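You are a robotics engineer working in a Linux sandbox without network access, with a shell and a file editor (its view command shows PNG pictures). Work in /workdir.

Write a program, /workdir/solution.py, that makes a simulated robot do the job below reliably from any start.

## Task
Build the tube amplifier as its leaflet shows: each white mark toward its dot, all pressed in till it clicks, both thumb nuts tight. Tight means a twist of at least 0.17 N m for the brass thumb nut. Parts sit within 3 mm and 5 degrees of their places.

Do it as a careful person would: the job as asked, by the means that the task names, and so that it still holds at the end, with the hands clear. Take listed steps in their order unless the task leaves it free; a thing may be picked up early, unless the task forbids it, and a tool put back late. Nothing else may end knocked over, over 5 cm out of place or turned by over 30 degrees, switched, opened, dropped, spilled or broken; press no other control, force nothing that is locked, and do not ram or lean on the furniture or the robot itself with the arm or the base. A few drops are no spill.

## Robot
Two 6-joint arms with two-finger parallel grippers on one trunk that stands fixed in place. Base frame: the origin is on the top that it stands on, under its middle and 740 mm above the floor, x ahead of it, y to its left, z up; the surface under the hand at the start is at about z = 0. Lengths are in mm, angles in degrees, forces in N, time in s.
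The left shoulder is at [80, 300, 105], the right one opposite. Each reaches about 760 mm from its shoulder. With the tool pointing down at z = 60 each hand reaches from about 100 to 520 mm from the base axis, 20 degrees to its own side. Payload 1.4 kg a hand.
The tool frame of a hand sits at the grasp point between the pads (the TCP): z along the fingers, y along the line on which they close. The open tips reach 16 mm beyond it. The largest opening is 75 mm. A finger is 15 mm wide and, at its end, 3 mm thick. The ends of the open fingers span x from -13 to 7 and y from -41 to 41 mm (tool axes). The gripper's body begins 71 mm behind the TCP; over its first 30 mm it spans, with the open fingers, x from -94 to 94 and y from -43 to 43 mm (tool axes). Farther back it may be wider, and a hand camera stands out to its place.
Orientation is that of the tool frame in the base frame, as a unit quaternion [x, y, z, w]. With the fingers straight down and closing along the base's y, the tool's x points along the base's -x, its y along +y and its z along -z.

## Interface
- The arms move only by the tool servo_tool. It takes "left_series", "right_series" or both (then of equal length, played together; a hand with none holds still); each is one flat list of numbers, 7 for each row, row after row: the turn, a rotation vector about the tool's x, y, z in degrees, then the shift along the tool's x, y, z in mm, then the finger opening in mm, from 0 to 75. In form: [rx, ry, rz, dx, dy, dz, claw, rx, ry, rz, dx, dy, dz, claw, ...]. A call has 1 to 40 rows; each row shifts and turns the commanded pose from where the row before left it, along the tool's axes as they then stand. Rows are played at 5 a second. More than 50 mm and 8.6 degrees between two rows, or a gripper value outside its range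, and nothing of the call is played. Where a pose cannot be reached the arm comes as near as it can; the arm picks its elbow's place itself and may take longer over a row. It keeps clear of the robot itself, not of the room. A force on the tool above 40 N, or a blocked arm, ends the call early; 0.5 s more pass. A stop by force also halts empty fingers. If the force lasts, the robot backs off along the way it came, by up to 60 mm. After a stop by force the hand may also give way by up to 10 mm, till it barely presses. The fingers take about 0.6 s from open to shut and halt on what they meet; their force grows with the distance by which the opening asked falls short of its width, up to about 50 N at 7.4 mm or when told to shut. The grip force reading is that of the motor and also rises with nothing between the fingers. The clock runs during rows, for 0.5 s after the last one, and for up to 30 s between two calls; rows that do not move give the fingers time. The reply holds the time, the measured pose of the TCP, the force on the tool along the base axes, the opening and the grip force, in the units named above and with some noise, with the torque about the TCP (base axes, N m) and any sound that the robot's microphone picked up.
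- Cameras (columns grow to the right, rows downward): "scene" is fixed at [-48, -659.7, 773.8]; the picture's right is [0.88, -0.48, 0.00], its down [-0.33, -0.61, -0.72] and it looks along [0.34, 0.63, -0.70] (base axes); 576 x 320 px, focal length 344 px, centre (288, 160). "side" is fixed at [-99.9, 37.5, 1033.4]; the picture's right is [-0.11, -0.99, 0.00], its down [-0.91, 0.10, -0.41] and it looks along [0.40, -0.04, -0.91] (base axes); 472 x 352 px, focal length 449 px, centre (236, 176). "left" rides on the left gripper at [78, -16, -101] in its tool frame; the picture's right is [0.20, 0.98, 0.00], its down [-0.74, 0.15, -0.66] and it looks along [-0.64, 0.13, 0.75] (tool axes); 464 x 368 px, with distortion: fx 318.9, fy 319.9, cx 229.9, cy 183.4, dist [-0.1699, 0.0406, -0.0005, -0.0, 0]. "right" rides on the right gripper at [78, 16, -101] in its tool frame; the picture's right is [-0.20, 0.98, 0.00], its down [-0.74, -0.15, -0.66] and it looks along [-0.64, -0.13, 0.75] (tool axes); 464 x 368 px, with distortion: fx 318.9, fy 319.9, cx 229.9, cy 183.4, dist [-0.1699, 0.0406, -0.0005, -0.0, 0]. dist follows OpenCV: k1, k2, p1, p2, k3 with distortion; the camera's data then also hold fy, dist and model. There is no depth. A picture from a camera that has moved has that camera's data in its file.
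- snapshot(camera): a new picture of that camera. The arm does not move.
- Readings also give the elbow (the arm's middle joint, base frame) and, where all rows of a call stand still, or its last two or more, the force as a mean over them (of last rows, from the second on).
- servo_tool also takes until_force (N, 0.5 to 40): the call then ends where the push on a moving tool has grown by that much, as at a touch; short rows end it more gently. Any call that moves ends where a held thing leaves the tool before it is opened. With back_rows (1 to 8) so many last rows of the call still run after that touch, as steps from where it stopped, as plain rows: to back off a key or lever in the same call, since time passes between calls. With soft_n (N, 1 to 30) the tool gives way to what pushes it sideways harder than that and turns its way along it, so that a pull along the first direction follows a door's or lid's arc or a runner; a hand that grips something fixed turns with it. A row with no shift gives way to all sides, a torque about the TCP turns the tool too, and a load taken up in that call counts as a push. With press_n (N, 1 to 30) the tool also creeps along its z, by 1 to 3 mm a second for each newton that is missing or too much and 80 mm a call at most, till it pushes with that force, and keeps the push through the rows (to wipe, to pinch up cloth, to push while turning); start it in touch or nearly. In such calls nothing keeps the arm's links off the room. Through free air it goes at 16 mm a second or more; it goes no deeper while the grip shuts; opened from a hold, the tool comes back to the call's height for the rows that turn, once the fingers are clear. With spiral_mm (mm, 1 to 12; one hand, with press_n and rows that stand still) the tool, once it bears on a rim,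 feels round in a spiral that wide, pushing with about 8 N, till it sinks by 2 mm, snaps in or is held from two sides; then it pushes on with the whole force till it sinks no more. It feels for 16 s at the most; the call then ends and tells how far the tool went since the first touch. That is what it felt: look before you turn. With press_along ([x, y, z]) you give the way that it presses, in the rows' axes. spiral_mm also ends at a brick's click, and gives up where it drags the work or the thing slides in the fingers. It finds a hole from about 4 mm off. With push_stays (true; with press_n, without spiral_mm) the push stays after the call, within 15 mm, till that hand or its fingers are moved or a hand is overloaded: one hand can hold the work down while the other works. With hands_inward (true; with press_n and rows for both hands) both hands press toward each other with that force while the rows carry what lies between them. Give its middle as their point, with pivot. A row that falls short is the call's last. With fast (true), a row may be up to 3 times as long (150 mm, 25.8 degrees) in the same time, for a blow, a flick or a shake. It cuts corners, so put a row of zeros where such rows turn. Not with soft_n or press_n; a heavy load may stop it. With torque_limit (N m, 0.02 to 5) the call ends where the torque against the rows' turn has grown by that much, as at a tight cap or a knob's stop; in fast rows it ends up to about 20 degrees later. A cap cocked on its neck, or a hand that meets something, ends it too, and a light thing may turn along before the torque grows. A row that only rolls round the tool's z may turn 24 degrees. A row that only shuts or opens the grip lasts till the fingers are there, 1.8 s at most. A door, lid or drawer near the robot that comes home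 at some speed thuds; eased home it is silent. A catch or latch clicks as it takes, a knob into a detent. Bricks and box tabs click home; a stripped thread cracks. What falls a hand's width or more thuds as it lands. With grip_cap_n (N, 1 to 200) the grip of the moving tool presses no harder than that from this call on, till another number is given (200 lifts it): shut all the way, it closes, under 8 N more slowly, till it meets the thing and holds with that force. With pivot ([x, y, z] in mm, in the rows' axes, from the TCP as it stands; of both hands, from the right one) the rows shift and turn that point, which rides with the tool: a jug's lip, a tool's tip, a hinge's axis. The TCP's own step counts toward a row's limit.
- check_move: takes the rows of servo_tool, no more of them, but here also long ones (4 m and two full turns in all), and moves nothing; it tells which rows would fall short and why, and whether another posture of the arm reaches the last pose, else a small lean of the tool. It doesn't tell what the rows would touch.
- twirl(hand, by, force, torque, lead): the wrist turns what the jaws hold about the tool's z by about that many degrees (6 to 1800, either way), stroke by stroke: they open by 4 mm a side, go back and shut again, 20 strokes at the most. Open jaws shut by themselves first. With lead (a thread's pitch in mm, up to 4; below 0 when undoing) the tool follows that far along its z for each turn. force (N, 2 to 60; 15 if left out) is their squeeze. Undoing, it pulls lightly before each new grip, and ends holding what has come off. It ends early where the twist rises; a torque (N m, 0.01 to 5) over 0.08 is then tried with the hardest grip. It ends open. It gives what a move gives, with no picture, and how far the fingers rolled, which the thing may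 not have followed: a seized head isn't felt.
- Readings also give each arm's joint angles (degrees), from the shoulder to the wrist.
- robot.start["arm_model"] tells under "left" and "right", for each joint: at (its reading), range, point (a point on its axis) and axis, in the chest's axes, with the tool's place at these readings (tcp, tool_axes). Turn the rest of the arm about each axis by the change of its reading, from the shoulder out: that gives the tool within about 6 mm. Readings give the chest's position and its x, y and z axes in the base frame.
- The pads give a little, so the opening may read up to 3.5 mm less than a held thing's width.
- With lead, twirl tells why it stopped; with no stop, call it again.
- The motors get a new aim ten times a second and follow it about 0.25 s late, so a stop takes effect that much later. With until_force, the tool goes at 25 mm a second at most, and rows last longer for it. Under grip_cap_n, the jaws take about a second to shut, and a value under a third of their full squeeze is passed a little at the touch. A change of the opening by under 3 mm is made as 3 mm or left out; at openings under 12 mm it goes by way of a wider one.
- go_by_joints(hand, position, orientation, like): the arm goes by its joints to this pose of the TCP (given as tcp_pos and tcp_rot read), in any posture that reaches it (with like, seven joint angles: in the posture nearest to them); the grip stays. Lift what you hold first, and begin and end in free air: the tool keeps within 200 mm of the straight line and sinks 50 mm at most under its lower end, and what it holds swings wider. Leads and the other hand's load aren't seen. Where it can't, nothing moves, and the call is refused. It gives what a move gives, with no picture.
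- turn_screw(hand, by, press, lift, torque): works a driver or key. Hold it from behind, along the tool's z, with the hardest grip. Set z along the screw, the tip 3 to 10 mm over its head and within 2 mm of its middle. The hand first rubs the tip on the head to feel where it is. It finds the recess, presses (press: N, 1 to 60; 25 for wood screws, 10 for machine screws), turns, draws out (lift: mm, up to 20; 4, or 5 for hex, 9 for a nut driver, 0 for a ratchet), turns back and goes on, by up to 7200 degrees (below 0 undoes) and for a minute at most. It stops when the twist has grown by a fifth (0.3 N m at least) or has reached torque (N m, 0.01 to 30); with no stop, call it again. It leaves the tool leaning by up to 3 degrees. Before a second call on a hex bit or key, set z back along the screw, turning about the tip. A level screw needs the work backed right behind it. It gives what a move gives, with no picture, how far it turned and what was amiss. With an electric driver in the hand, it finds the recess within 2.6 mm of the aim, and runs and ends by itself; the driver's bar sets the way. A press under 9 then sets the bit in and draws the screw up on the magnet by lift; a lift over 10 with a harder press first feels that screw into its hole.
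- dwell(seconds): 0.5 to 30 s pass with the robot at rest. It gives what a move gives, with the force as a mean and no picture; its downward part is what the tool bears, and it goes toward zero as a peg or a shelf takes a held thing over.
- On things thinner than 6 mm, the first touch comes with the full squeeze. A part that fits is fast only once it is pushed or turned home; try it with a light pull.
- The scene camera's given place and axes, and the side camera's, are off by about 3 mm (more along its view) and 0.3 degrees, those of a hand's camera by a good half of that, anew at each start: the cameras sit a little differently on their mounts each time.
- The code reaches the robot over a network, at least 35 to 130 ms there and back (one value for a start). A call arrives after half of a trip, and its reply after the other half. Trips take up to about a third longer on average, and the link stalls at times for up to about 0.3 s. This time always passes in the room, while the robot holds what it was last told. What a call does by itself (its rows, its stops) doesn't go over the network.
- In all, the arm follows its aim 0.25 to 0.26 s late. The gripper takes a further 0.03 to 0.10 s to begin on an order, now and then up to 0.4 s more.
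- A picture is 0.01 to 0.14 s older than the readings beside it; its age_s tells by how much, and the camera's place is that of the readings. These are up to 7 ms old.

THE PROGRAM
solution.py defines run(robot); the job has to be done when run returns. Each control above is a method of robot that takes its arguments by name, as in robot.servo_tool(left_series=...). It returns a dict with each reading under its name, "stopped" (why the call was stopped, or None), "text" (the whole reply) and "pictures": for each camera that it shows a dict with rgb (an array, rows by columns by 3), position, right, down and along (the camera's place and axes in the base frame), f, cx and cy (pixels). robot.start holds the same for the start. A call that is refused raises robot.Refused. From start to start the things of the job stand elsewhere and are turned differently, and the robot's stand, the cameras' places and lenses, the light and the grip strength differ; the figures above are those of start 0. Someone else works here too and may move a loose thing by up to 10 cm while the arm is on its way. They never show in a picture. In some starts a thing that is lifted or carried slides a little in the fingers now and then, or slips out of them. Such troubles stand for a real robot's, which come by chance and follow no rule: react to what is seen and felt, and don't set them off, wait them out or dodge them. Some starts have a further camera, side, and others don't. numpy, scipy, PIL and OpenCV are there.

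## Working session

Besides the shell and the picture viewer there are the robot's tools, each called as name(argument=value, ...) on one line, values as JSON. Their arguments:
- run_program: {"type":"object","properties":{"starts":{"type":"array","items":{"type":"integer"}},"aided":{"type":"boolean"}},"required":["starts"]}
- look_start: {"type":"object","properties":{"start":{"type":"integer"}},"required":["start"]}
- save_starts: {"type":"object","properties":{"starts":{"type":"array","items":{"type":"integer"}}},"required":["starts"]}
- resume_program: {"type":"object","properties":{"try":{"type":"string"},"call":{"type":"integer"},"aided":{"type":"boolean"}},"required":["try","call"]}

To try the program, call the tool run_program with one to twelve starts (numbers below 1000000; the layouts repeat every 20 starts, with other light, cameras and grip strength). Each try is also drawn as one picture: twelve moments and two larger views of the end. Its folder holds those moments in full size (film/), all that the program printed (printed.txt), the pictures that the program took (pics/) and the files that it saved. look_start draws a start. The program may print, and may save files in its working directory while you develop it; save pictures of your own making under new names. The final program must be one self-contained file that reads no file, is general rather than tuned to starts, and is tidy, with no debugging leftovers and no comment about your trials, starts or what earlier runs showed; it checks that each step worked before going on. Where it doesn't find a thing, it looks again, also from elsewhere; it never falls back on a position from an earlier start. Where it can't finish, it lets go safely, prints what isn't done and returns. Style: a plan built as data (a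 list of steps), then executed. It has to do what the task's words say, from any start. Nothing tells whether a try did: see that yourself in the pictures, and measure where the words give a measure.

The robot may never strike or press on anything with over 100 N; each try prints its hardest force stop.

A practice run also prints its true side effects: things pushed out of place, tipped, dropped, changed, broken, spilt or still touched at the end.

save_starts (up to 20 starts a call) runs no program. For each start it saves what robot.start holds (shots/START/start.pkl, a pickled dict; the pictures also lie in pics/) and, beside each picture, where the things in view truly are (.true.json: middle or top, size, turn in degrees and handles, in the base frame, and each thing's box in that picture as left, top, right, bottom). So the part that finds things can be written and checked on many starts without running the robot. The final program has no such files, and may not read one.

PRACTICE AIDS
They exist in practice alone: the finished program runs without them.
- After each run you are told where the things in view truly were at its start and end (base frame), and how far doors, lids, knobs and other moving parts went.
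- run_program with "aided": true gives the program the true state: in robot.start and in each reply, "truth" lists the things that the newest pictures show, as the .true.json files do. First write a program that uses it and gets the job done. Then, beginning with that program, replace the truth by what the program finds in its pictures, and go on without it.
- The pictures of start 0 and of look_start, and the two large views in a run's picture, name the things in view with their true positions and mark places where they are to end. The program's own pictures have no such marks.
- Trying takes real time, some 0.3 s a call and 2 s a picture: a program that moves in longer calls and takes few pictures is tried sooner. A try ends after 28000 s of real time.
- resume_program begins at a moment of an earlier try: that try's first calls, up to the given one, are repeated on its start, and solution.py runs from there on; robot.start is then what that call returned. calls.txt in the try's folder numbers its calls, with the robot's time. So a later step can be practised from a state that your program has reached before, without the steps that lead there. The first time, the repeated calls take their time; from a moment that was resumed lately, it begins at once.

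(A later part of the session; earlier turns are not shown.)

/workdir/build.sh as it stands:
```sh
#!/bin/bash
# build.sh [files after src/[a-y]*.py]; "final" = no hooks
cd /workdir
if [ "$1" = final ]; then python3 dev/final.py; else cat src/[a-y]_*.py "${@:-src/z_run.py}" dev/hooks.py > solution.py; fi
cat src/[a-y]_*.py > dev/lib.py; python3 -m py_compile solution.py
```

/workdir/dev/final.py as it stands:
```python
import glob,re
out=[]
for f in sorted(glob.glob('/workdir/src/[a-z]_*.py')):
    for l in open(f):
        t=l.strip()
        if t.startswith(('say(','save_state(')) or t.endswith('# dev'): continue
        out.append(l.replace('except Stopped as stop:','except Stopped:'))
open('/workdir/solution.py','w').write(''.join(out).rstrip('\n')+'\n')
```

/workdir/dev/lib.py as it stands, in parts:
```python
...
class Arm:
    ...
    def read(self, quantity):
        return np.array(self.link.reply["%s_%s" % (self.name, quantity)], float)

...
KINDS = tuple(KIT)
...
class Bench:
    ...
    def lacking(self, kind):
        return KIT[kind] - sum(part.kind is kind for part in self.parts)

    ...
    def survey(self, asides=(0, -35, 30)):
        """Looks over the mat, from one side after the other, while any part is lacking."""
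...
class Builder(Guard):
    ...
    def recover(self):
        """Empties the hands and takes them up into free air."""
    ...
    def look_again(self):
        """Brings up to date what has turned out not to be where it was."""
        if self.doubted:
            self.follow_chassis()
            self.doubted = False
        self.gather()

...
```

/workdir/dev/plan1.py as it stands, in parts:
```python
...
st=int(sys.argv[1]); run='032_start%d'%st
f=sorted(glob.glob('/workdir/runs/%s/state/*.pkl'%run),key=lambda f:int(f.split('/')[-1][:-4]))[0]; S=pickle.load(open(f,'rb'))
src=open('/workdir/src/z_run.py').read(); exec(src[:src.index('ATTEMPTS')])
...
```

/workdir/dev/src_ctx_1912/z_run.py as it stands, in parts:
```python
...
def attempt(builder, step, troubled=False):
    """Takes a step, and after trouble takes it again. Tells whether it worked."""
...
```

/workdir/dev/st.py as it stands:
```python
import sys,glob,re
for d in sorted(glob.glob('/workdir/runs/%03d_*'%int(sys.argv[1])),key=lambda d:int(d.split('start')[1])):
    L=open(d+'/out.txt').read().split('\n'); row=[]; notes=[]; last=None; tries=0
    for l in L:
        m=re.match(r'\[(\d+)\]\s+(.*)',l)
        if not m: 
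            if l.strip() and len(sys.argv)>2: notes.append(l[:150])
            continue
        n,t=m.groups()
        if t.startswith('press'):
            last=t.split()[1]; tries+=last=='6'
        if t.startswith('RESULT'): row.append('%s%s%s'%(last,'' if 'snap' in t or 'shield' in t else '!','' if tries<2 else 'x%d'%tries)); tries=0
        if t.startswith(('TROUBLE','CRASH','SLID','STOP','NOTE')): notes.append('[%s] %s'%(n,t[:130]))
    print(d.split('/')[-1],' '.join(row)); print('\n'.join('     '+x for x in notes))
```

```bash
cd /workdir
cat > dev/sub.py <<'E'
def _path(f): return '/workdir/'+(f if '/' in f else 'src/%s.py'%f)
def sub(f,a,b):
    f=_path(f); s=open(f).read(); assert s.count(a)>=1,(f,a); open(f,'w').write(s.replace(a,b))
def cut(f,a,b,new):
    f=_path(f); s=open(f).read(); i=s.index(a); j=s.index(b,i) if b else len(s); open(f,'w').write(s[:i]+new+s[j:])
E
./p <<'E'
sub('g_bench','''    def survey(self, asides=(0, -35, 30)):
        """Looks over the mat, from one side after the other, while any part is lacking."""
        for aside in asides:
            if not any(map(self.lacking, KINDS)):
                break
            views = []
''','''    def survey(self):
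        """Looks over the mat, from one side after the other, while any part is lacking."""
        for _ in range(3):
            if not any(map(self.lacking, KINDS)):
                break
            aside, views = next(self.asides), []
''')
sub('g_bench','''        self.doubted = False

    def on_chassis''','''        self.doubted = False
        self.asides = itertools.cycle((0, -35, 30, -15, -55, 15, 50))

    def on_chassis''')
sub('g_bench','''            self.missed.pop()
            if not self.missed:
                self.survey()
''','''            self.missed.pop()
        self.survey()
''')
sub('z_run','''                builder.recover()
                builder.look_again()
''','''                builder.recover()
            if troubled and step.slot:
                builder.look_again()
''')
sub('z_run','''    if steps:
        builder.missed.clear()
        if attempt(builder, steps[-1], troubled=True):
            steps.pop()
''','''    if steps and attempt(builder, steps[-1], troubled=True):
        steps.pop()
''')
E
./build.sh; cd dev; (for s in 3 1 5; do python3 plan1.py $s; done) 2>&1 | cut -c1-900
```

```text
3 36 trans:l 3 y18/0 l10 | trans:r 10 y22/0 l10 | capac:r 2 y16/10 l10 | capac:l 5 y4/0 l18 | power:l 3 y-40/-30 l10 | recti:r 2 y18/-10 l14 | power:r 6 y-16/-10 l14 | small:r 8 y0/-10 l22 | small:l 7 y0/10 l22 | small:l 10 y0/0 l22 | shiel:l 7 y10/20 l22 | shiel:l 6 y0/0 l22 | shiel:r 8 y10/-10 l22 | knob:r 29 y-28/-10 l26 | knob:l 28 y-23/0 l26 | bar [(44, 30), (44, 30)] | thumb:r 28 y40/-30 l28 | (28 80..-30 | 28 85..-35) | thumb:r 4 y-30/90 l10 | -> [-150.   -0.] | thumb:l 26 y0/20 l28 | (28 20..-95 | 28 25..-100)
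1 36 trans:l 3 y17/0 l10 | trans:r 9 y22/0 l10 | capac:r 2 y-3/-10 l14 | capac:l 5 y4/0 l18 | power:l 3 y-41/-30 l10 | recti:r 2 y18/-10 l14 | power:r 6 y-16/-10 l14 | small:r 7 y0/-10 l22 | small:l 8 y0/10 l22 | small:l 10 y0/0 l22 | shiel:l 7 y10/20 l22 | shiel:l 6 y0/0 l22 | shiel:r 8 y-20/-10 l22 | knob:r 29 y-30/-10 l26 | knob:l 28 y-15/10 l26 | bar [(44, 30), (44, 30)] | thumb:r 27 y-10/-30 l28 | (28 85..-30 | 28 85..-35) | thumb:r 4 y-20/90 l10 | -> [-150.    0.] | thumb:l 27 y0/20 l28 | (28 20..-90 | 28 25..-95)
5 38 trans:l 10 y15/-1 l14 | trans:r 10 y20/-1 l10 | capac:r 2 y15/9 l10 | capac:l 7 y11/9 l22 | power:l 5 y-3/9 l14 | recti:r 2 y16/-11 l14 | power:r 6 y-17/-11 l14 | small:r 8 y-1/-11 l22 | small:l 8 y-1/9 l22 | small:l 11 y-1/-1 l22 | shiel:l 7 y-1/19 l22 | shiel:l 7 y-1/-1 l22 | shiel:r 8 y19/-11 l22 | knob:r 29 y-30/-11 l26 | knob:l 28 y-13/9 l26 | bar [(44, 30), (44, 30)] | thumb:r 27 y-21/-31 l28 | (28 85..-30 | 28 90..-35) | thumb:r 4 y-1/89 l10 | -> [-150.    0.] | thumb:l 27 y-1/19 l28 | (28 20..-85 | 28 25..-90)
```

run_program(starts=[103,109,110,111,112,114,115,116,117,118,119,107], aided=true)

```text
start 103: the program ran to its end; ended at 1523 s after 1011 calls; force stops 0; side effects: none; picture: runs/042_start103/film.png
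truly, at the start (base frame, mm): amplifier chassis middle [349.0, -38.0, 97.0], turned -89.0 degrees; guard bar middle [197.0, -39.0, 24.0], turned -89.0 degrees; output transformer middle [411.0, 341.0, 47.0], turned -72.0 degrees; can capacitor middle [411.0, 266.0, 49.0], turned -86.0 degrees; red-based power tube middle [412.0, 191.0, 58.0], turned -100.0 degrees; control knob middle [256.0, 339.0, 20.0], turned -114.0 degrees; output transformer middle [417.0, -340.0, 47.0], turned -67.0 degrees; can capacitor middle [418.0, -415.0, 49.0], turned -81.0 degrees; red-based power tube middle [416.0, -265.0, 58.0], turned -95.0 degrees; control knob middle [263.0, -417.0, 20.0], turned -109.0 degrees; black-based rectifier tube middle [341.0, -266.0, 64.0], turned -62.0 degrees; small tube middle [337.0, 190.0, 37.0], turned -76.0 degrees; tube shield middle [256.0, 264.0, 36.0], turned -90.0 degrees; small tube middle [336.0, 265.0, 37.0], turned -104.0 degrees; tube shield middle [262.0, -342.0, 36.0], turned -118.0 degrees; small tube middle [342.0, -341.0, 37.0], turned -71.0 degrees
truly, at the end (base frame, mm): amplifier chassis middle [350.0, -38.0, 97.0], turned -89.0 degrees; guard bar middle [352.0, -37.0, 176.0], turned -89.0 degrees; output transformer middle [410.0, 78.0, 96.0], turned -89.0 degrees; can capacitor middle [412.0, 3.0, 98.0], turned -90.0 degrees; red-based power tube middle [351.0, 27.0, 107.0], turned -89.0 degrees; control knob middle [286.0, 87.0, 72.0], turned -91.0 degrees; output transformer middle [413.0, -152.0, 96.0], turned -90.0 degrees; can capacitor middle [412.0, -77.0, 98.0], turned -89.0 degrees; red-based power tube middle [352.0, -103.0, 107.0], turned -89.0 degrees; control knob middle [289.0, -163.0, 72.0], turned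 -89.0 degrees; black-based rectifier tube middle [352.0, -38.0, 113.0], turned -90.0 degrees; small tube middle [290.0, -38.0, 88.0], turned -74.0 degrees; tube shield middle [289.0, 18.0, 93.0], turned -80.0 degrees; small tube middle [289.0, 18.0, 88.0], turned -95.0 degrees; tube shield middle [290.0, -94.0, 93.0], turned -138.0 degrees; small tube middle [290.0, -94.0, 88.0], turned -82.0 degrees

start 109: the program ran to its end; ended at 1468 s after 979 calls; force stops 0; side effects: none; picture: runs/042_start109/film.png
truly, at the start (base frame, mm): amplifier chassis middle [346.0, -14.0, 97.0], turned -89.0 degrees; guard bar middle [194.0, -18.0, 24.0], turned -89.0 degrees; output transformer middle [401.0, 365.0, 47.0], turned -72.0 degrees; can capacitor middle [403.0, 290.0, 49.0], turned -86.0 degrees; red-based power tube middle [405.0, 215.0, 58.0], turned -100.0 degrees; control knob middle [247.0, 361.0, 20.0], turned -114.0 degrees; output transformer middle [419.0, -316.0, 47.0], turned -67.0 degrees; can capacitor middle [421.0, -391.0, 49.0], turned -81.0 degrees; red-based power tube middle [417.0, -241.0, 58.0], turned -95.0 degrees; control knob middle [266.0, -394.0, 20.0], turned -109.0 degrees; black-based rectifier tube middle [342.0, -243.0, 64.0], turned -62.0 degrees; small tube middle [330.0, 213.0, 37.0], turned -76.0 degrees; tube shield middle [248.0, 286.0, 36.0], turned -90.0 degrees; small tube middle [328.0, 288.0, 37.0], turned -104.0 degrees; tube shield middle [264.0, -319.0, 36.0], turned -118.0 degrees; small tube middle [344.0, -317.0, 37.0], turned -71.0 degrees
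truly, at the end (base frame, mm): amplifier chassis middle [346.0, -14.0, 97.0], turned -89.0 degrees; guard bar middle [348.0, -13.0, 176.0], turned -88.0 degrees; output transformer middle [405.0, 102.0, 96.0], turned -88.0 degrees; can capacitor middle [407.0, 27.0, 98.0], turned -89.0 degrees; red-based power tube middle [347.0, 51.0, 107.0], turned -89.0 degrees; control knob middle [281.0, 109.0, 72.0], turned -89.0 degrees; output transformer middle [411.0, -128.0, 96.0], turned -89.0 degrees; can capacitor middle [409.0, -53.0, 98.0], turned -88.0 degrees; red-based power tube middle [350.0, -79.0, 107.0], turned -88.0 degrees; control knob middle [287.0, -141.0, 72.0], turned -88.0 degrees; black-based rectifier tube middle [348.0, -14.0, 113.0], turned -89.0 degrees; small tube middle [286.0, -16.0, 88.0], turned -75.0 degrees; tube shield middle [285.0, 40.0, 93.0], turned -90.0 degrees; small tube middle [285.0, 40.0, 88.0], turned -94.0 degrees; tube shield middle [288.0, -72.0, 93.0], turned -97.0 degrees; small tube middle [288.0, -72.0, 88.0], turned -81.0 degrees

start 110: the program ran to its end; ended at 1531 s after 979 calls; force stops 0; side effects: none; picture: runs/042_start110/film.png
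truly, at the start (base frame, mm): amplifier chassis middle [341.0, -14.0, 97.0], turned -87.0 degrees; guard bar middle [190.0, -22.0, 24.0], turned -87.0 degrees; output transformer middle [385.0, 367.0, 47.0], turned -70.0 degrees; can capacitor middle [389.0, 292.0, 49.0], turned -84.0 degrees; red-based power tube middle [393.0, 217.0, 58.0], turned -98.0 degrees; control knob middle [230.0, 358.0, 20.0], turned -112.0 degrees; output transformer middle [423.0, -313.0, 47.0], turned -65.0 degrees; can capacitor middle [428.0, -388.0, 49.0], turned -79.0 degrees; red-based power tube middle [419.0, -238.0, 58.0], turned -93.0 degrees; control knob middle [273.0, -396.0, 20.0], turned -107.0 degrees; black-based rectifier tube middle [344.0, -242.0, 64.0], turned -60.0 degrees; small tube middle [319.0, 213.0, 37.0], turned -74.0 degrees; tube shield middle [234.0, 284.0, 36.0], turned -88.0 degrees; small tube middle [314.0, 288.0, 37.0], turned -102.0 degrees; tube shield middle [269.0, -321.0, 36.0], turned -116.0 degrees; small tube middle [348.0, -317.0, 37.0], turned -69.0 degrees
truly, at the end (base frame, mm): amplifier chassis middle [342.0, -14.0, 97.0], turned -87.0 degrees; guard bar middle [345.0, -14.0, 176.0], turned -87.0 degrees; output transformer middle [397.0, 104.0, 96.0], turned -86.0 degrees; can capacitor middle [402.0, 29.0, 98.0], turned -87.0 degrees; red-based power tube middle [340.0, 51.0, 107.0], turned -86.0 degrees; control knob middle [273.0, 107.0, 72.0], turned -88.0 degrees; output transformer middle [410.0, -125.0, 96.0], turned -87.0 degrees; can capacitor middle [406.0, -50.0, 98.0], turned -86.0 degrees; red-based power tube middle [347.0, -79.0, 107.0], turned -88.0 degrees; control knob middle [287.0, -142.0, 72.0], turned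 -87.0 degrees; black-based rectifier tube middle [344.0, -14.0, 113.0], turned -88.0 degrees; small tube middle [282.0, -17.0, 88.0], turned -74.0 degrees; tube shield middle [279.0, 38.0, 93.0], turned -97.0 degrees; small tube middle [279.0, 38.0, 88.0], turned -92.0 degrees; tube shield middle [286.0, -73.0, 93.0], turned -147.0 degrees; small tube middle [285.0, -73.0, 88.0], turned -78.0 degrees
fit the right shield: the shield is not where it was

start 111: the program ran to its end; ended at 1537 s after 946 calls; force stops 0; side effects: none; picture: runs/042_start111/film.png
truly, at the start (base frame, mm): amplifier chassis middle [350.0, -29.0, 97.0], turned -90.0 degrees; guard bar middle [198.0, -29.0, 24.0], turned -90.0 degrees; output transformer middle [414.0, 349.0, 47.0], turned -73.0 degrees; can capacitor middle [414.0, 274.0, 49.0], turned -87.0 degrees; red-based power tube middle [414.0, 199.0, 58.0], turned -101.0 degrees; control knob middle [259.0, 349.0, 20.0], turned -115.0 degrees; output transformer middle [416.0, -332.0, 47.0], turned -68.0 degrees; can capacitor middle [416.0, -407.0, 49.0], turned -82.0 degrees; red-based power tube middle [415.0, -257.0, 58.0], turned -96.0 degrees; control knob middle [261.0, -407.0, 20.0], turned -110.0 degrees; black-based rectifier tube middle [340.0, -257.0, 64.0], turned -63.0 degrees; small tube middle [339.0, 199.0, 37.0], turned -77.0 degrees; tube shield middle [259.0, 274.0, 36.0], turned -91.0 degrees; small tube middle [339.0, 274.0, 37.0], turned -105.0 degrees; tube shield middle [261.0, -332.0, 36.0], turned -119.0 degrees; small tube middle [341.0, -332.0, 37.0], turned -72.0 degrees
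truly, at the end (base frame, mm): amplifier chassis middle [350.0, -29.0, 97.0], turned -90.0 degrees; guard bar middle [352.0, -29.0, 176.0], turned -90.0 degrees; output transformer middle [412.0, 86.0, 96.0], turned -89.0 degrees; can capacitor middle [412.0, 11.0, 98.0], turned -91.0 degrees; red-based power tube middle [352.0, 36.0, 107.0], turned -89.0 degrees; output transformer middle [412.0, -144.0, 96.0], turned -90.0 degrees; can capacitor middle [413.0, -69.0, 98.0], turned -90.0 degrees; red-based power tube middle [352.0, -94.0, 107.0], turned -90.0 degrees; control knob middle [288.0, -155.0, 72.0], turned -90.0 degrees; black-based rectifier tube middle [352.0, -29.0, 113.0], turned -91.0 degrees; small tube middle [290.0, -30.0, 88.0], turned -47.0 degrees; tube shield middle [290.0, 26.0, 93.0], turned -81.0 degrees; small tube middle [290.0, 26.0, 88.0], turned -95.0 degrees; tube shield middle [291.0, -85.0, 93.0], turned -149.0 degrees; small tube middle [290.0, -86.0, 88.0], turned -82.0 degrees; tube shield middle [291.0, -29.0, 93.0], turned -65.0 degrees
fit the middle small tube: the small tube is not where it was

start 112: the program ran to its end; ended at 1460 s after 960 calls; force stops 0; side effects: none; picture: runs/042_start112/film.png
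truly, at the start (base frame, mm): amplifier chassis middle [351.0, -36.0, 97.0], turned -89.0 degrees; guard bar middle [199.0, -38.0, 24.0], turned -89.0 degrees; output transformer middle [411.0, 342.0, 47.0], turned -72.0 degrees; can capacitor middle [412.0, 267.0, 49.0], turned -86.0 degrees; red-based power tube middle [413.0, 192.0, 58.0], turned -100.0 degrees; control knob middle [256.0, 341.0, 20.0], turned -114.0 degrees; output transformer middle [419.0, -338.0, 47.0], turned -67.0 degrees; can capacitor middle [420.0, -413.0, 49.0], turned -81.0 degrees; red-based power tube middle [418.0, -263.0, 58.0], turned -95.0 degrees; control knob middle [265.0, -415.0, 20.0], turned -109.0 degrees; black-based rectifier tube middle [343.0, -264.0, 64.0], turned -62.0 degrees; small tube middle [338.0, 192.0, 37.0], turned -76.0 degrees; tube shield middle [257.0, 266.0, 36.0], turned -90.0 degrees; small tube middle [337.0, 267.0, 37.0], turned -104.0 degrees; tube shield middle [264.0, -340.0, 36.0], turned -118.0 degrees; small tube middle [344.0, -339.0, 37.0], turned -71.0 degrees
truly, at the end (base frame, mm): amplifier chassis middle [351.0, -36.0, 97.0], turned -89.0 degrees; guard bar middle [352.0, -36.0, 176.0], turned -89.0 degrees; output transformer middle [411.0, 79.0, 96.0], turned -89.0 degrees; can capacitor middle [413.0, 4.0, 99.0], turned -89.0 degrees; red-based power tube middle [352.0, 29.0, 107.0], turned -89.0 degrees; control knob middle [287.0, 88.0, 72.0], turned -89.0 degrees; output transformer middle [414.0, -151.0, 96.0], turned -90.0 degrees; can capacitor middle [412.0, -76.0, 98.0], turned -89.0 degrees; red-based power tube middle [353.0, -101.0, 107.0], turned -89.0 degrees; control knob middle [290.0, -162.0, 72.0], turned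 -90.0 degrees; black-based rectifier tube middle [353.0, -36.0, 113.0], turned -90.0 degrees; small tube middle [291.0, -37.0, 88.0], turned -76.0 degrees; tube shield middle [290.0, 19.0, 93.0], turned -80.0 degrees; small tube middle [290.0, 19.0, 88.0], turned -94.0 degrees; tube shield middle [292.0, -93.0, 93.0], turned -138.0 degrees; small tube middle [291.0, -93.0, 88.0], turned -81.0 degrees
fit the left thumb nut: the thumb nut is not where it was

start 114: the program ran to its end; ended at 1500 s after 976 calls; force stops 0; side effects: none; picture: runs/042_start114/film.png
truly, at the start (base frame, mm): amplifier chassis middle [355.0, -30.0, 97.0], turned -90.0 degrees; guard bar middle [203.0, -30.0, 24.0], turned -90.0 degrees; output transformer middle [420.0, 348.0, 47.0], turned -73.0 degrees; can capacitor middle [420.0, 273.0, 49.0], turned -87.0 degrees; red-based power tube middle [420.0, 198.0, 58.0], turned -101.0 degrees; control knob middle [265.0, 348.0, 20.0], turned -115.0 degrees; output transformer middle [420.0, -333.0, 47.0], turned -68.0 degrees; can capacitor middle [420.0, -408.0, 49.0], turned -82.0 degrees; red-based power tube middle [420.0, -258.0, 58.0], turned -96.0 degrees; control knob middle [265.0, -408.0, 20.0], turned -110.0 degrees; black-based rectifier tube middle [345.0, -258.0, 64.0], turned -63.0 degrees; small tube middle [345.0, 198.0, 37.0], turned -77.0 degrees; tube shield middle [265.0, 273.0, 36.0], turned -91.0 degrees; small tube middle [345.0, 273.0, 37.0], turned -105.0 degrees; tube shield middle [265.0, -333.0, 36.0], turned -119.0 degrees; small tube middle [345.0, -333.0, 37.0], turned -72.0 degrees
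truly, at the end (base frame, mm): amplifier chassis middle [355.0, -30.0, 97.0], turned -90.0 degrees; guard bar middle [357.0, -30.0, 176.0], turned -90.0 degrees; output transformer middle [417.0, 85.0, 96.0], turned -90.0 degrees; can capacitor middle [416.0, 10.0, 98.0], turned -90.0 degrees; red-based power tube middle [357.0, 35.0, 107.0], turned -89.0 degrees; control knob middle [293.0, 95.0, 72.0], turned -92.0 degrees; output transformer middle [417.0, -145.0, 96.0], turned -91.0 degrees; can capacitor middle [417.0, -70.0, 98.0], turned -90.0 degrees; red-based power tube middle [357.0, -95.0, 107.0], turned -90.0 degrees; control knob middle [293.0, -155.0, 72.0], turned -90.0 degrees; black-based rectifier tube middle [357.0, -30.0, 113.0], turned -91.0 degrees; small tube middle [295.0, -30.0, 88.0], turned -77.0 degrees; tube shield middle [295.0, 26.0, 93.0], turned -110.0 degrees; small tube middle [295.0, 26.0, 88.0], turned -95.0 degrees; tube shield middle [296.0, -86.0, 93.0], turned -149.0 degrees; small tube middle [295.0, -86.0, 88.0], turned -83.0 degrees
fit the left shield: the shield is not where it was

start 115: the program ran to its end; ended at 1497 s after 933 calls; force stops 0; side effects: none; picture: runs/042_start115/film.png
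truly, at the start (base frame, mm): amplifier chassis middle [355.0, -30.0, 97.0], turned -90.0 degrees; guard bar middle [203.0, -30.0, 24.0], turned -90.0 degrees; output transformer middle [420.0, 348.0, 47.0], turned -73.0 degrees; can capacitor middle [420.0, 273.0, 49.0], turned -87.0 degrees; red-based power tube middle [420.0, 198.0, 58.0], turned -101.0 degrees; control knob middle [265.0, 348.0, 20.0], turned -115.0 degrees; output transformer middle [420.0, -333.0, 47.0], turned -68.0 degrees; can capacitor middle [420.0, -408.0, 49.0], turned -82.0 degrees; red-based power tube middle [420.0, -258.0, 58.0], turned -96.0 degrees; control knob middle [265.0, -408.0, 20.0], turned -110.0 degrees; black-based rectifier tube middle [345.0, -258.0, 64.0], turned -63.0 degrees; small tube middle [345.0, 198.0, 37.0], turned -77.0 degrees; tube shield middle [265.0, 273.0, 36.0], turned -91.0 degrees; small tube middle [345.0, 273.0, 37.0], turned -105.0 degrees; tube shield middle [265.0, -333.0, 36.0], turned -119.0 degrees; small tube middle [345.0, -333.0, 37.0], turned -72.0 degrees
truly, at the end (base frame, mm): amplifier chassis middle [355.0, -30.0, 97.0], turned -90.0 degrees; guard bar middle [357.0, -30.0, 176.0], turned -90.0 degrees; output transformer middle [417.0, 85.0, 96.0], turned -89.0 degrees; can capacitor middle [417.0, 10.0, 98.0], turned -91.0 degrees; red-based power tube middle [357.0, 35.0, 107.0], turned -89.0 degrees; control knob middle [293.0, 95.0, 72.0], turned -91.0 degrees; output transformer middle [417.0, -145.0, 96.0], turned -91.0 degrees; can capacitor middle [418.0, -70.0, 99.0], turned -91.0 degrees; red-based power tube middle [357.0, -95.0, 107.0], turned -90.0 degrees; control knob middle [293.0, -155.0, 72.0], turned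 -90.0 degrees; black-based rectifier tube middle [357.0, -30.0, 113.0], turned -91.0 degrees; small tube middle [295.0, -30.0, 88.0], turned -75.0 degrees; tube shield middle [295.0, 26.0, 93.0], turned -81.0 degrees; small tube middle [295.0, 26.0, 88.0], turned -95.0 degrees; tube shield middle [296.0, -86.0, 93.0], turned -149.0 degrees; small tube middle [295.0, -86.0, 88.0], turned -83.0 degrees

start 116: the program ran to its end; ended at 1495 s after 985 calls; force stops 0; side effects: none; picture: runs/042_start116/film.png
truly, at the start (base frame, mm): amplifier chassis middle [355.0, -30.0, 97.0], turned -90.0 degrees; guard bar middle [203.0, -30.0, 24.0], turned -90.0 degrees; output transformer middle [420.0, 348.0, 47.0], turned -73.0 degrees; can capacitor middle [420.0, 273.0, 49.0], turned -87.0 degrees; red-based power tube middle [420.0, 198.0, 58.0], turned -101.0 degrees; control knob middle [265.0, 348.0, 20.0], turned -115.0 degrees; output transformer middle [420.0, -333.0, 47.0], turned -68.0 degrees; can capacitor middle [420.0, -408.0, 49.0], turned -82.0 degrees; red-based power tube middle [420.0, -258.0, 58.0], turned -96.0 degrees; control knob middle [265.0, -408.0, 20.0], turned -110.0 degrees; black-based rectifier tube middle [345.0, -258.0, 64.0], turned -63.0 degrees; small tube middle [345.0, 198.0, 37.0], turned -77.0 degrees; tube shield middle [265.0, 273.0, 36.0], turned -91.0 degrees; small tube middle [345.0, 273.0, 37.0], turned -105.0 degrees; tube shield middle [265.0, -333.0, 36.0], turned -119.0 degrees; small tube middle [345.0, -333.0, 37.0], turned -72.0 degrees
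truly, at the end (base frame, mm): amplifier chassis middle [355.0, -30.0, 97.0], turned -90.0 degrees; guard bar middle [357.0, -29.0, 176.0], turned -90.0 degrees; output transformer middle [417.0, 85.0, 96.0], turned -89.0 degrees; can capacitor middle [416.0, 10.0, 98.0], turned -91.0 degrees; red-based power tube middle [357.0, 35.0, 107.0], turned -90.0 degrees; control knob middle [293.0, 95.0, 72.0], turned -90.0 degrees; output transformer middle [417.0, -145.0, 96.0], turned -91.0 degrees; can capacitor middle [417.0, -70.0, 98.0], turned -90.0 degrees; red-based power tube middle [357.0, -95.0, 107.0], turned -90.0 degrees; control knob middle [293.0, -155.0, 72.0], turned -89.0 degrees; black-based rectifier tube middle [357.0, -30.0, 113.0], turned -91.0 degrees; small tube middle [295.0, -30.0, 88.0], turned -77.0 degrees; tube shield middle [295.0, 26.0, 93.0], turned -81.0 degrees; small tube middle [295.0, 26.0, 88.0], turned -95.0 degrees; tube shield middle [295.0, -86.0, 93.0], turned -109.0 degrees; small tube middle [295.0, -86.0, 88.0], turned -83.0 degrees
fit the right thumb nut: stopped in row 1 (right hand): the held thing left the tool; the commanded pose is now the measured one

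start 117: the program ran to its end; ended at 1479 s after 970 calls; force stops 1, the hardest at 40 N; side effects: none; picture: runs/042_start117/film.png
truly, at the start (base frame, mm): amplifier chassis middle [355.0, -30.0, 97.0], turned -90.0 degrees; guard bar middle [203.0, -30.0, 24.0], turned -90.0 degrees; output transformer middle [420.0, 348.0, 47.0], turned -73.0 degrees; can capacitor middle [420.0, 273.0, 49.0], turned -87.0 degrees; red-based power tube middle [420.0, 198.0, 58.0], turned -101.0 degrees; control knob middle [265.0, 348.0, 20.0], turned -115.0 degrees; output transformer middle [420.0, -333.0, 47.0], turned -68.0 degrees; can capacitor middle [420.0, -408.0, 49.0], turned -82.0 degrees; red-based power tube middle [420.0, -258.0, 58.0], turned -96.0 degrees; control knob middle [265.0, -408.0, 20.0], turned -110.0 degrees; black-based rectifier tube middle [345.0, -258.0, 64.0], turned -63.0 degrees; small tube middle [345.0, 198.0, 37.0], turned -77.0 degrees; tube shield middle [265.0, 273.0, 36.0], turned -91.0 degrees; small tube middle [345.0, 273.0, 37.0], turned -105.0 degrees; tube shield middle [265.0, -333.0, 36.0], turned -119.0 degrees; small tube middle [345.0, -333.0, 37.0], turned -72.0 degrees
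truly, at the end (base frame, mm): amplifier chassis middle [355.0, -30.0, 97.0], turned -90.0 degrees; guard bar middle [358.0, -31.0, 176.0], turned -90.0 degrees; output transformer middle [417.0, 85.0, 96.0], turned -90.0 degrees; can capacitor middle [418.0, 10.0, 98.0], turned -90.0 degrees; red-based power tube middle [357.0, 35.0, 107.0], turned -90.0 degrees; control knob middle [293.0, 95.0, 72.0], turned -91.0 degrees; output transformer middle [417.0, -145.0, 96.0], turned -91.0 degrees; can capacitor middle [418.0, -70.0, 98.0], turned -90.0 degrees; red-based power tube middle [357.0, -95.0, 107.0], turned -90.0 degrees; control knob middle [293.0, -155.0, 72.0], turned -90.0 degrees; black-based rectifier tube middle [357.0, -30.0, 113.0], turned -90.0 degrees; small tube middle [295.0, -30.0, 88.0], turned -76.0 degrees; tube shield middle [296.0, 26.0, 94.0], turned -81.0 degrees; small tube middle [295.0, 26.0, 88.0], turned -95.0 degrees; tube shield middle [296.0, -86.0, 93.0], turned -153.0 degrees; small tube middle [295.0, -86.0, 88.0], turned -82.0 degrees

start 118: the program ran to its end; ended at 1628 s after 1033 calls; force stops 0; side effects: none; picture: runs/042_start118/film.png
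truly, at the start (base frame, mm): amplifier chassis middle [355.0, -30.0, 97.0], turned -90.0 degrees; guard bar middle [203.0, -30.0, 24.0], turned -90.0 degrees; output transformer middle [420.0, 348.0, 47.0], turned -73.0 degrees; can capacitor middle [420.0, 273.0, 49.0], turned -87.0 degrees; red-based power tube middle [420.0, 198.0, 58.0], turned -101.0 degrees; control knob middle [265.0, 348.0, 20.0], turned -115.0 degrees; output transformer middle [420.0, -333.0, 47.0], turned -68.0 degrees; can capacitor middle [420.0, -408.0, 49.0], turned -82.0 degrees; red-based power tube middle [420.0, -258.0, 58.0], turned -96.0 degrees; control knob middle [265.0, -408.0, 20.0], turned -110.0 degrees; black-based rectifier tube middle [345.0, -258.0, 64.0], turned -63.0 degrees; small tube middle [345.0, 198.0, 37.0], turned -77.0 degrees; tube shield middle [265.0, 273.0, 36.0], turned -91.0 degrees; small tube middle [345.0, 273.0, 37.0], turned -105.0 degrees; tube shield middle [265.0, -333.0, 36.0], turned -119.0 degrees; small tube middle [345.0, -333.0, 37.0], turned -72.0 degrees
truly, at the end (base frame, mm): amplifier chassis middle [355.0, -31.0, 97.0], turned -90.0 degrees; guard bar middle [357.0, -30.0, 176.0], turned -90.0 degrees; output transformer middle [417.0, 85.0, 96.0], turned -89.0 degrees; can capacitor middle [417.0, 10.0, 99.0], turned -90.0 degrees; red-based power tube middle [357.0, 34.0, 107.0], turned -89.0 degrees; output transformer middle [417.0, -145.0, 96.0], turned -90.0 degrees; can capacitor middle [417.0, -70.0, 98.0], turned -89.0 degrees; red-based power tube middle [357.0, -96.0, 107.0], turned -89.0 degrees; control knob middle [293.0, -156.0, 72.0], turned -89.0 degrees; black-based rectifier tube middle [357.0, -31.0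, 113.0], turned -90.0 degrees; small tube middle [295.0, -31.0, 88.0], turned -76.0 degrees; tube shield middle [295.0, 25.0, 93.0], turned -81.0 degrees; small tube middle [295.0, 25.0, 88.0], turned -95.0 degrees; tube shield middle [295.0, -87.0, 93.0], turned -108.0 degrees; small tube middle [295.0, -87.0, 88.0], turned -81.0 degrees; tube shield middle [296.0, -31.0, 93.0], turned -86.0 degrees
fit the left knob: the knob is not where it was

start 119: the program ran to its end; ended at 1514 s after 995 calls; force stops 0; side effects: none; picture: runs/042_start119/film.png
truly, at the start (base frame, mm): amplifier chassis middle [355.0, -30.0, 97.0], turned -90.0 degrees; guard bar middle [203.0, -30.0, 24.0], turned -90.0 degrees; output transformer middle [420.0, 348.0, 47.0], turned -73.0 degrees; can capacitor middle [420.0, 273.0, 49.0], turned -87.0 degrees; red-based power tube middle [420.0, 198.0, 58.0], turned -101.0 degrees; control knob middle [265.0, 348.0, 20.0], turned -115.0 degrees; output transformer middle [420.0, -333.0, 47.0], turned -68.0 degrees; can capacitor middle [420.0, -408.0, 49.0], turned -82.0 degrees; red-based power tube middle [420.0, -258.0, 58.0], turned -96.0 degrees; control knob middle [265.0, -408.0, 20.0], turned -110.0 degrees; black-based rectifier tube middle [345.0, -258.0, 64.0], turned -63.0 degrees; small tube middle [345.0, 198.0, 37.0], turned -77.0 degrees; tube shield middle [265.0, 273.0, 36.0], turned -91.0 degrees; small tube middle [345.0, 273.0, 37.0], turned -105.0 degrees; tube shield middle [265.0, -333.0, 36.0], turned -119.0 degrees; small tube middle [345.0, -333.0, 37.0], turned -72.0 degrees
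truly, at the end (base frame, mm): amplifier chassis middle [355.0, -30.0, 97.0], turned -90.0 degrees; guard bar middle [357.0, -29.0, 176.0], turned -90.0 degrees; output transformer middle [417.0, 85.0, 96.0], turned -89.0 degrees; can capacitor middle [418.0, 10.0, 98.0], turned -90.0 degrees; red-based power tube middle [357.0, 35.0, 107.0], turned -90.0 degrees; control knob middle [293.0, 95.0, 72.0], turned -91.0 degrees; output transformer middle [417.0, -145.0, 96.0], turned -91.0 degrees; can capacitor middle [417.0, -70.0, 98.0], turned -91.0 degrees; red-based power tube middle [357.0, -95.0, 107.0], turned -90.0 degrees; control knob middle [293.0, -155.0, 72.0], turned -91.0 degrees; black-based rectifier tube middle [357.0, -30.0, 113.0], turned -91.0 degrees; small tube middle [295.0, -30.0, 88.0], turned -76.0 degrees; tube shield middle [295.0, 26.0, 93.0], turned -81.0 degrees; small tube middle [295.0, 26.0, 88.0], turned -96.0 degrees; tube shield middle [296.0, -86.0, 93.0], turned -149.0 degrees; small tube middle [295.0, -86.0, 88.0], turned -82.0 degrees
fit the left transformer: the left hand finds no free way

start 107: the program ran to its end; ended at 1460 s after 971 calls; force stops 0; side effects: none; picture: runs/042_start107/film.png
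truly, at the start (base frame, mm): amplifier chassis middle [355.0, -30.0, 97.0], turned -90.0 degrees; guard bar middle [203.0, -30.0, 24.0], turned -90.0 degrees; output transformer middle [420.0, 348.0, 47.0], turned -73.0 degrees; can capacitor middle [420.0, 273.0, 49.0], turned -87.0 degrees; red-based power tube middle [420.0, 198.0, 58.0], turned -101.0 degrees; control knob middle [265.0, 348.0, 20.0], turned -115.0 degrees; output transformer middle [420.0, -333.0, 47.0], turned -68.0 degrees; can capacitor middle [420.0, -408.0, 49.0], turned -82.0 degrees; red-based power tube middle [420.0, -258.0, 58.0], turned -96.0 degrees; control knob middle [265.0, -408.0, 20.0], turned -110.0 degrees; black-based rectifier tube middle [345.0, -258.0, 64.0], turned -63.0 degrees; small tube middle [345.0, 198.0, 37.0], turned -77.0 degrees; tube shield middle [265.0, 273.0, 36.0], turned -91.0 degrees; small tube middle [345.0, 273.0, 37.0], turned -105.0 degrees; tube shield middle [265.0, -333.0, 36.0], turned -119.0 degrees; small tube middle [345.0, -333.0, 37.0], turned -72.0 degrees
truly, at the end (base frame, mm): amplifier chassis middle [355.0, -30.0, 97.0], turned -90.0 degrees; guard bar middle [358.0, -30.0, 176.0], turned -90.0 degrees; output transformer middle [417.0, 85.0, 96.0], turned -89.0 degrees; can capacitor middle [418.0, 10.0, 98.0], turned -90.0 degrees; red-based power tube middle [357.0, 35.0, 107.0], turned -90.0 degrees; control knob middle [293.0, 95.0, 72.0], turned -90.0 degrees; output transformer middle [417.0, -145.0, 96.0], turned -90.0 degrees; can capacitor middle [418.0, -70.0, 98.0], turned -89.0 degrees; red-based power tube middle [357.0, -95.0, 107.0], turned -90.0 degrees; control knob middle [293.0, -155.0, 72.0], turned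 -89.0 degrees; black-based rectifier tube middle [357.0, -30.0, 113.0], turned -90.0 degrees; small tube middle [295.0, -30.0, 88.0], turned -76.0 degrees; tube shield middle [295.0, 26.0, 93.0], turned -80.0 degrees; small tube middle [295.0, 26.0, 88.0], turned -95.0 degrees; tube shield middle [295.0, -86.0, 93.0], turned -139.0 degrees; small tube middle [295.0, -86.0, 88.0], turned -82.0 degrees
```

```bash
cd /workdir; python3 dev/st.py 42; for d in runs/042_*; do echo $d; grep -h "RESULT.*thumb\|wound" $d/out.txt | cut -c1-150 | awk '{ if ($2=="wound") print "   wound", $3, $(NF-1), $NF; else print "  ", $0 }'; done
```

```text
042_start103 22 26 18 26 22 14 22 18 18 18 22 22x4 22 18 26 26! 26!
     [49] NOTE survey 0 ['power tube']
     [67] NOTE survey -35 []
     [880] SLID [-0.2 -0.   1.6 -0.1 -7.3 -0. ]
042_start107 22 26 18 18 22 22 18 18 18 18 22 22x2 22 18 22 22! 22!
     [49] NOTE survey 0 ['power tube']
     [67] NOTE survey -35 []
     [814] SLID [-0.4  0.8  1.  -0.   1.1  0. ]
042_start109 26 22 22 22 14 18 26 18 18 18x2 18x2 22 22 22 26 26! 26!
     [49] NOTE survey 0 ['power tube']
     [67] NOTE survey -35 []
     [182] SLID [ 0.8 -0.2  0.5 -0.2  0.3 -0.8]
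     [182] SLID [-0.  -0.1  0.3  0.2  0.4  0.4]
     [498] SLID [ 2.2  0.1  2.6  0.   0.4 -0. ]
     [498] SLID [ 0.2 -0.  -0.1 -0.   0.2  0. ]
042_start110 22 22 22 26 18 18 18 18 18x2 18 22x2 22x2 22 18 26 26! 26!
     [49] NOTE survey 0 ['power tube']
     [67] NOTE survey -35 []
     [539] TROUBLE fit the right shield the shield is not where it was
     [547] NOTE gathered shield [ 270.1 -321.8    8.5] 0 [ 233.6 -360.8    8.7]
042_start111 22 26 18 18 22 18 22 18 18 18 22x2 22 22 10 22 22! 22!
     [49] NOTE survey 0 ['power tube']
     [67] NOTE survey -35 []
     [371] TROUBLE fit the middle small tube the small tube is not where it was
     [379] NOTE gathered small tube [340.3 199.    9. ] 0 [339.7 197.5   9. ]
042_start112 18 26 18 22 14 22 18 18 18 18 18 22 22x2 22 22 22! 22!
     [49] NOTE survey 0 ['power tube']
     [67] NOTE survey -35 []
     [795] TROUBLE fit the left thumb nut the thumb nut is not where it was
     [803] NOTE gathered thumb nut [ 203.8 -267.4    9.3] 0 [ 228.5 -323.1   10.1]
042_start114 22 22 22 18 18 14 18 18 18 18 18 22 22 22 18 18! 18!
     [49] NOTE survey 0 ['power tube']
     [67] NOTE survey -35 []
     [186] NOTE confirmed chassis True
     [420] TROUBLE fit the left shield the shield is not where it was
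     [428] NOTE gathered shield [266.7 272.4   8.9] 0 [201.5 293.5   9.1]
042_start115 22 18 22 18 18 14 18 18 10 18 22 22 22 22 18 18! 18!
     [49] NOTE survey 0 ['power tube']
     [67] NOTE survey -35 []
     [80] SLID [ 1.1 -0.1  5.9  0.2  1.7  1.3]
     [80] SLID [-1.2  0.4 -0.  -0.4 -3.8 -0.8]
     [187] NOTE confirmed chassis True
042_start116 18 26 22 26 14 10 22 18 18 18 18 22x2 22 18 22 22! 22!
     [49] NOTE survey 0 ['power tube']
     [67] NOTE survey -35 []
     [189] NOTE confirmed chassis True
     [705] TROUBLE fit the right thumb nut stopped in row 1 (right hand): the held thing left the tool; the commanded pose is now the measure
     [713] NOTE gathered thumb nut [ 205.4 -256.7   31.6] 0 [ 202.5 -258.9    9.7]
042_start117 26 26 22 18 22 10 18 18 18 10 22 22x2 22 18 22 22! 22!
     [49] NOTE survey 0 ['power tube']
     [67] NOTE survey -35 []
     [484] STOP stopped in row 2 (left hand): the force on the tool passed its limit at 40 N (the readings are from after the stop); the comm
042_start118 18 26 18 18 18 22 14 18 18 18 22x2 22x2 22 18 18 18! 18!
     [49] NOTE survey 0 ['power tube']
     [67] NOTE survey -35 []
     [626] TROUBLE fit the left knob the knob is not where it was
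     [634] NOTE gathered knob [265.5 348.6   9.7] 0 [195.1 302.    9.9]
     [759] SLID [ 1.5 -0.   2.7  0.1 -0.7 -0. ]
042_start119 22 26 22 22 14 10 18 18 14 18 22 22x2 22 22 22 22! 22!
     [49] NOTE survey 0 ['power tube']
     [67] NOTE survey -35 []
     [76] SLID [ 5.8  0.1 26.9 -0.1 -0.7  0.7]
     [77] TROUBLE fit the left transformer the left hand finds no free way
     [264] SLID [ 1.4  0.2  6.9 -0.2 -0.1 -0.2]
runs/042_start103
   wound 0.37 37. 41.]
   [828] RESULT right thumb nut [0.2 0.9 0.6] [-0.7 -0.7  0. ] []
   wound 0.38 41. 37.]
   [1010] RESULT left thumb nut [ 1.  1. -0.] [-1.2 -0.2  0.4] []
runs/042_start107
   wound 0.38 40. 45.]
   [803] RESULT right thumb nut [ 1.8  1.2 -0.4] [ 0.4 -0.  -0.6] []
   wound 0.36 32. 42.]
   [970] RESULT left thumb nut [0.9 0.4 0.3] [-1.2 -0.2  0.3] []
runs/042_start109
   wound 0.38 39. 44.]
   [823] RESULT right thumb nut [-0.3  1.1 -0.2] [-0.5 -1.4  0. ] []
   wound 0.37 36. 46.]
   [978] RESULT left thumb nut [-0.1  0.   1. ] [-0.8 -1.3  0.8] []
runs/042_start110
   wound 0.38 41. 40.]
   [836] RESULT right thumb nut [0.3 0.6 0.7] [-1.5 -0.5  0.4] []
   wound 0.37 38. 38.]
   [978] RESULT left thumb nut [ 1.  -0.3  0.4] [-1.1  0.   0.2] []
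runs/042_start111
   wound 0.4 40. 41.]
   [798] RESULT right thumb nut [0.3 0.8 0.2] [-0.2 -0.9 -0.1] []
   wound 0.39 39. 47.]
   [945] RESULT left thumb nut [1.4 0.  0.6] [-0.1 -1.   0.5] []
runs/042_start112
   wound 0.38 34. 48.]
   [793] RESULT right thumb nut [ 0.5 -0.3  0.7] [-0.2 -1.   0.4] []
   wound 0.37 37. 40.]
   [959] RESULT left thumb nut [0.8 0.3 0.4] [-0.2 -0.3  0.5] []
runs/042_start114
   wound 0.37 35. 46.]
   [801] RESULT right thumb nut [-0.9  1.3  0.3] [-0.1 -1.1  0.5] []
   wound 0.4 40. 43.]
   [975] RESULT left thumb nut [1.  0.5 0.7] [-1.7  0.   0.6] []
runs/042_start115
   wound 0.39 36. 51.]
   [784] RESULT right thumb nut [-0.3  0.6  0.6] [-0.3 -1.1  0.3] []
   wound 0.38 36. 44.]
   [932] RESULT left thumb nut [ 0.1 -0.4  0.2] [-1.1 -0.2  0.7] []
runs/042_start116
   wound 0.37 36. 43.]
   [823] RESULT right thumb nut [1.  0.4 0.2] [ 0.6 -0.5 -0.5] []
   wound 0.37 34. 42.]
   [984] RESULT left thumb nut [1.  0.5 0.3] [-0.5 -0.5  0.4] []
runs/042_start117
   wound 0.36 34. 41.]
   [808] RESULT right thumb nut [ 0.5 -0.2  0.2] [-0.1  0.8 -0.1] []
   wound 0.38 41. 36.]
   [969] RESULT left thumb nut [ 0.5 -0.3  1.2] [-2.1  1.2  0.8] []
runs/042_start118
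   wound 0.39 42. 44.]
   [868] RESULT right thumb nut [0.8 0.5 0.6] [ 0.6 -0.9  0.3] []
   wound 0.38 40. 44.]
   [1032] RESULT left thumb nut [-0.  -0.8  0.6] [-0.7 -0.1  0.7] []
runs/042_start119
   wound 0.37 37. 40.]
   [847] RESULT right thumb nut [0.7 2.  0.3] [ 0.2 -0.5 -0.6] []
   wound 0.39 39. 40.]
   [994] RESULT left thumb nut [0.9 0.3 0.5] [ 0.1 -0.7  0.5] []
```

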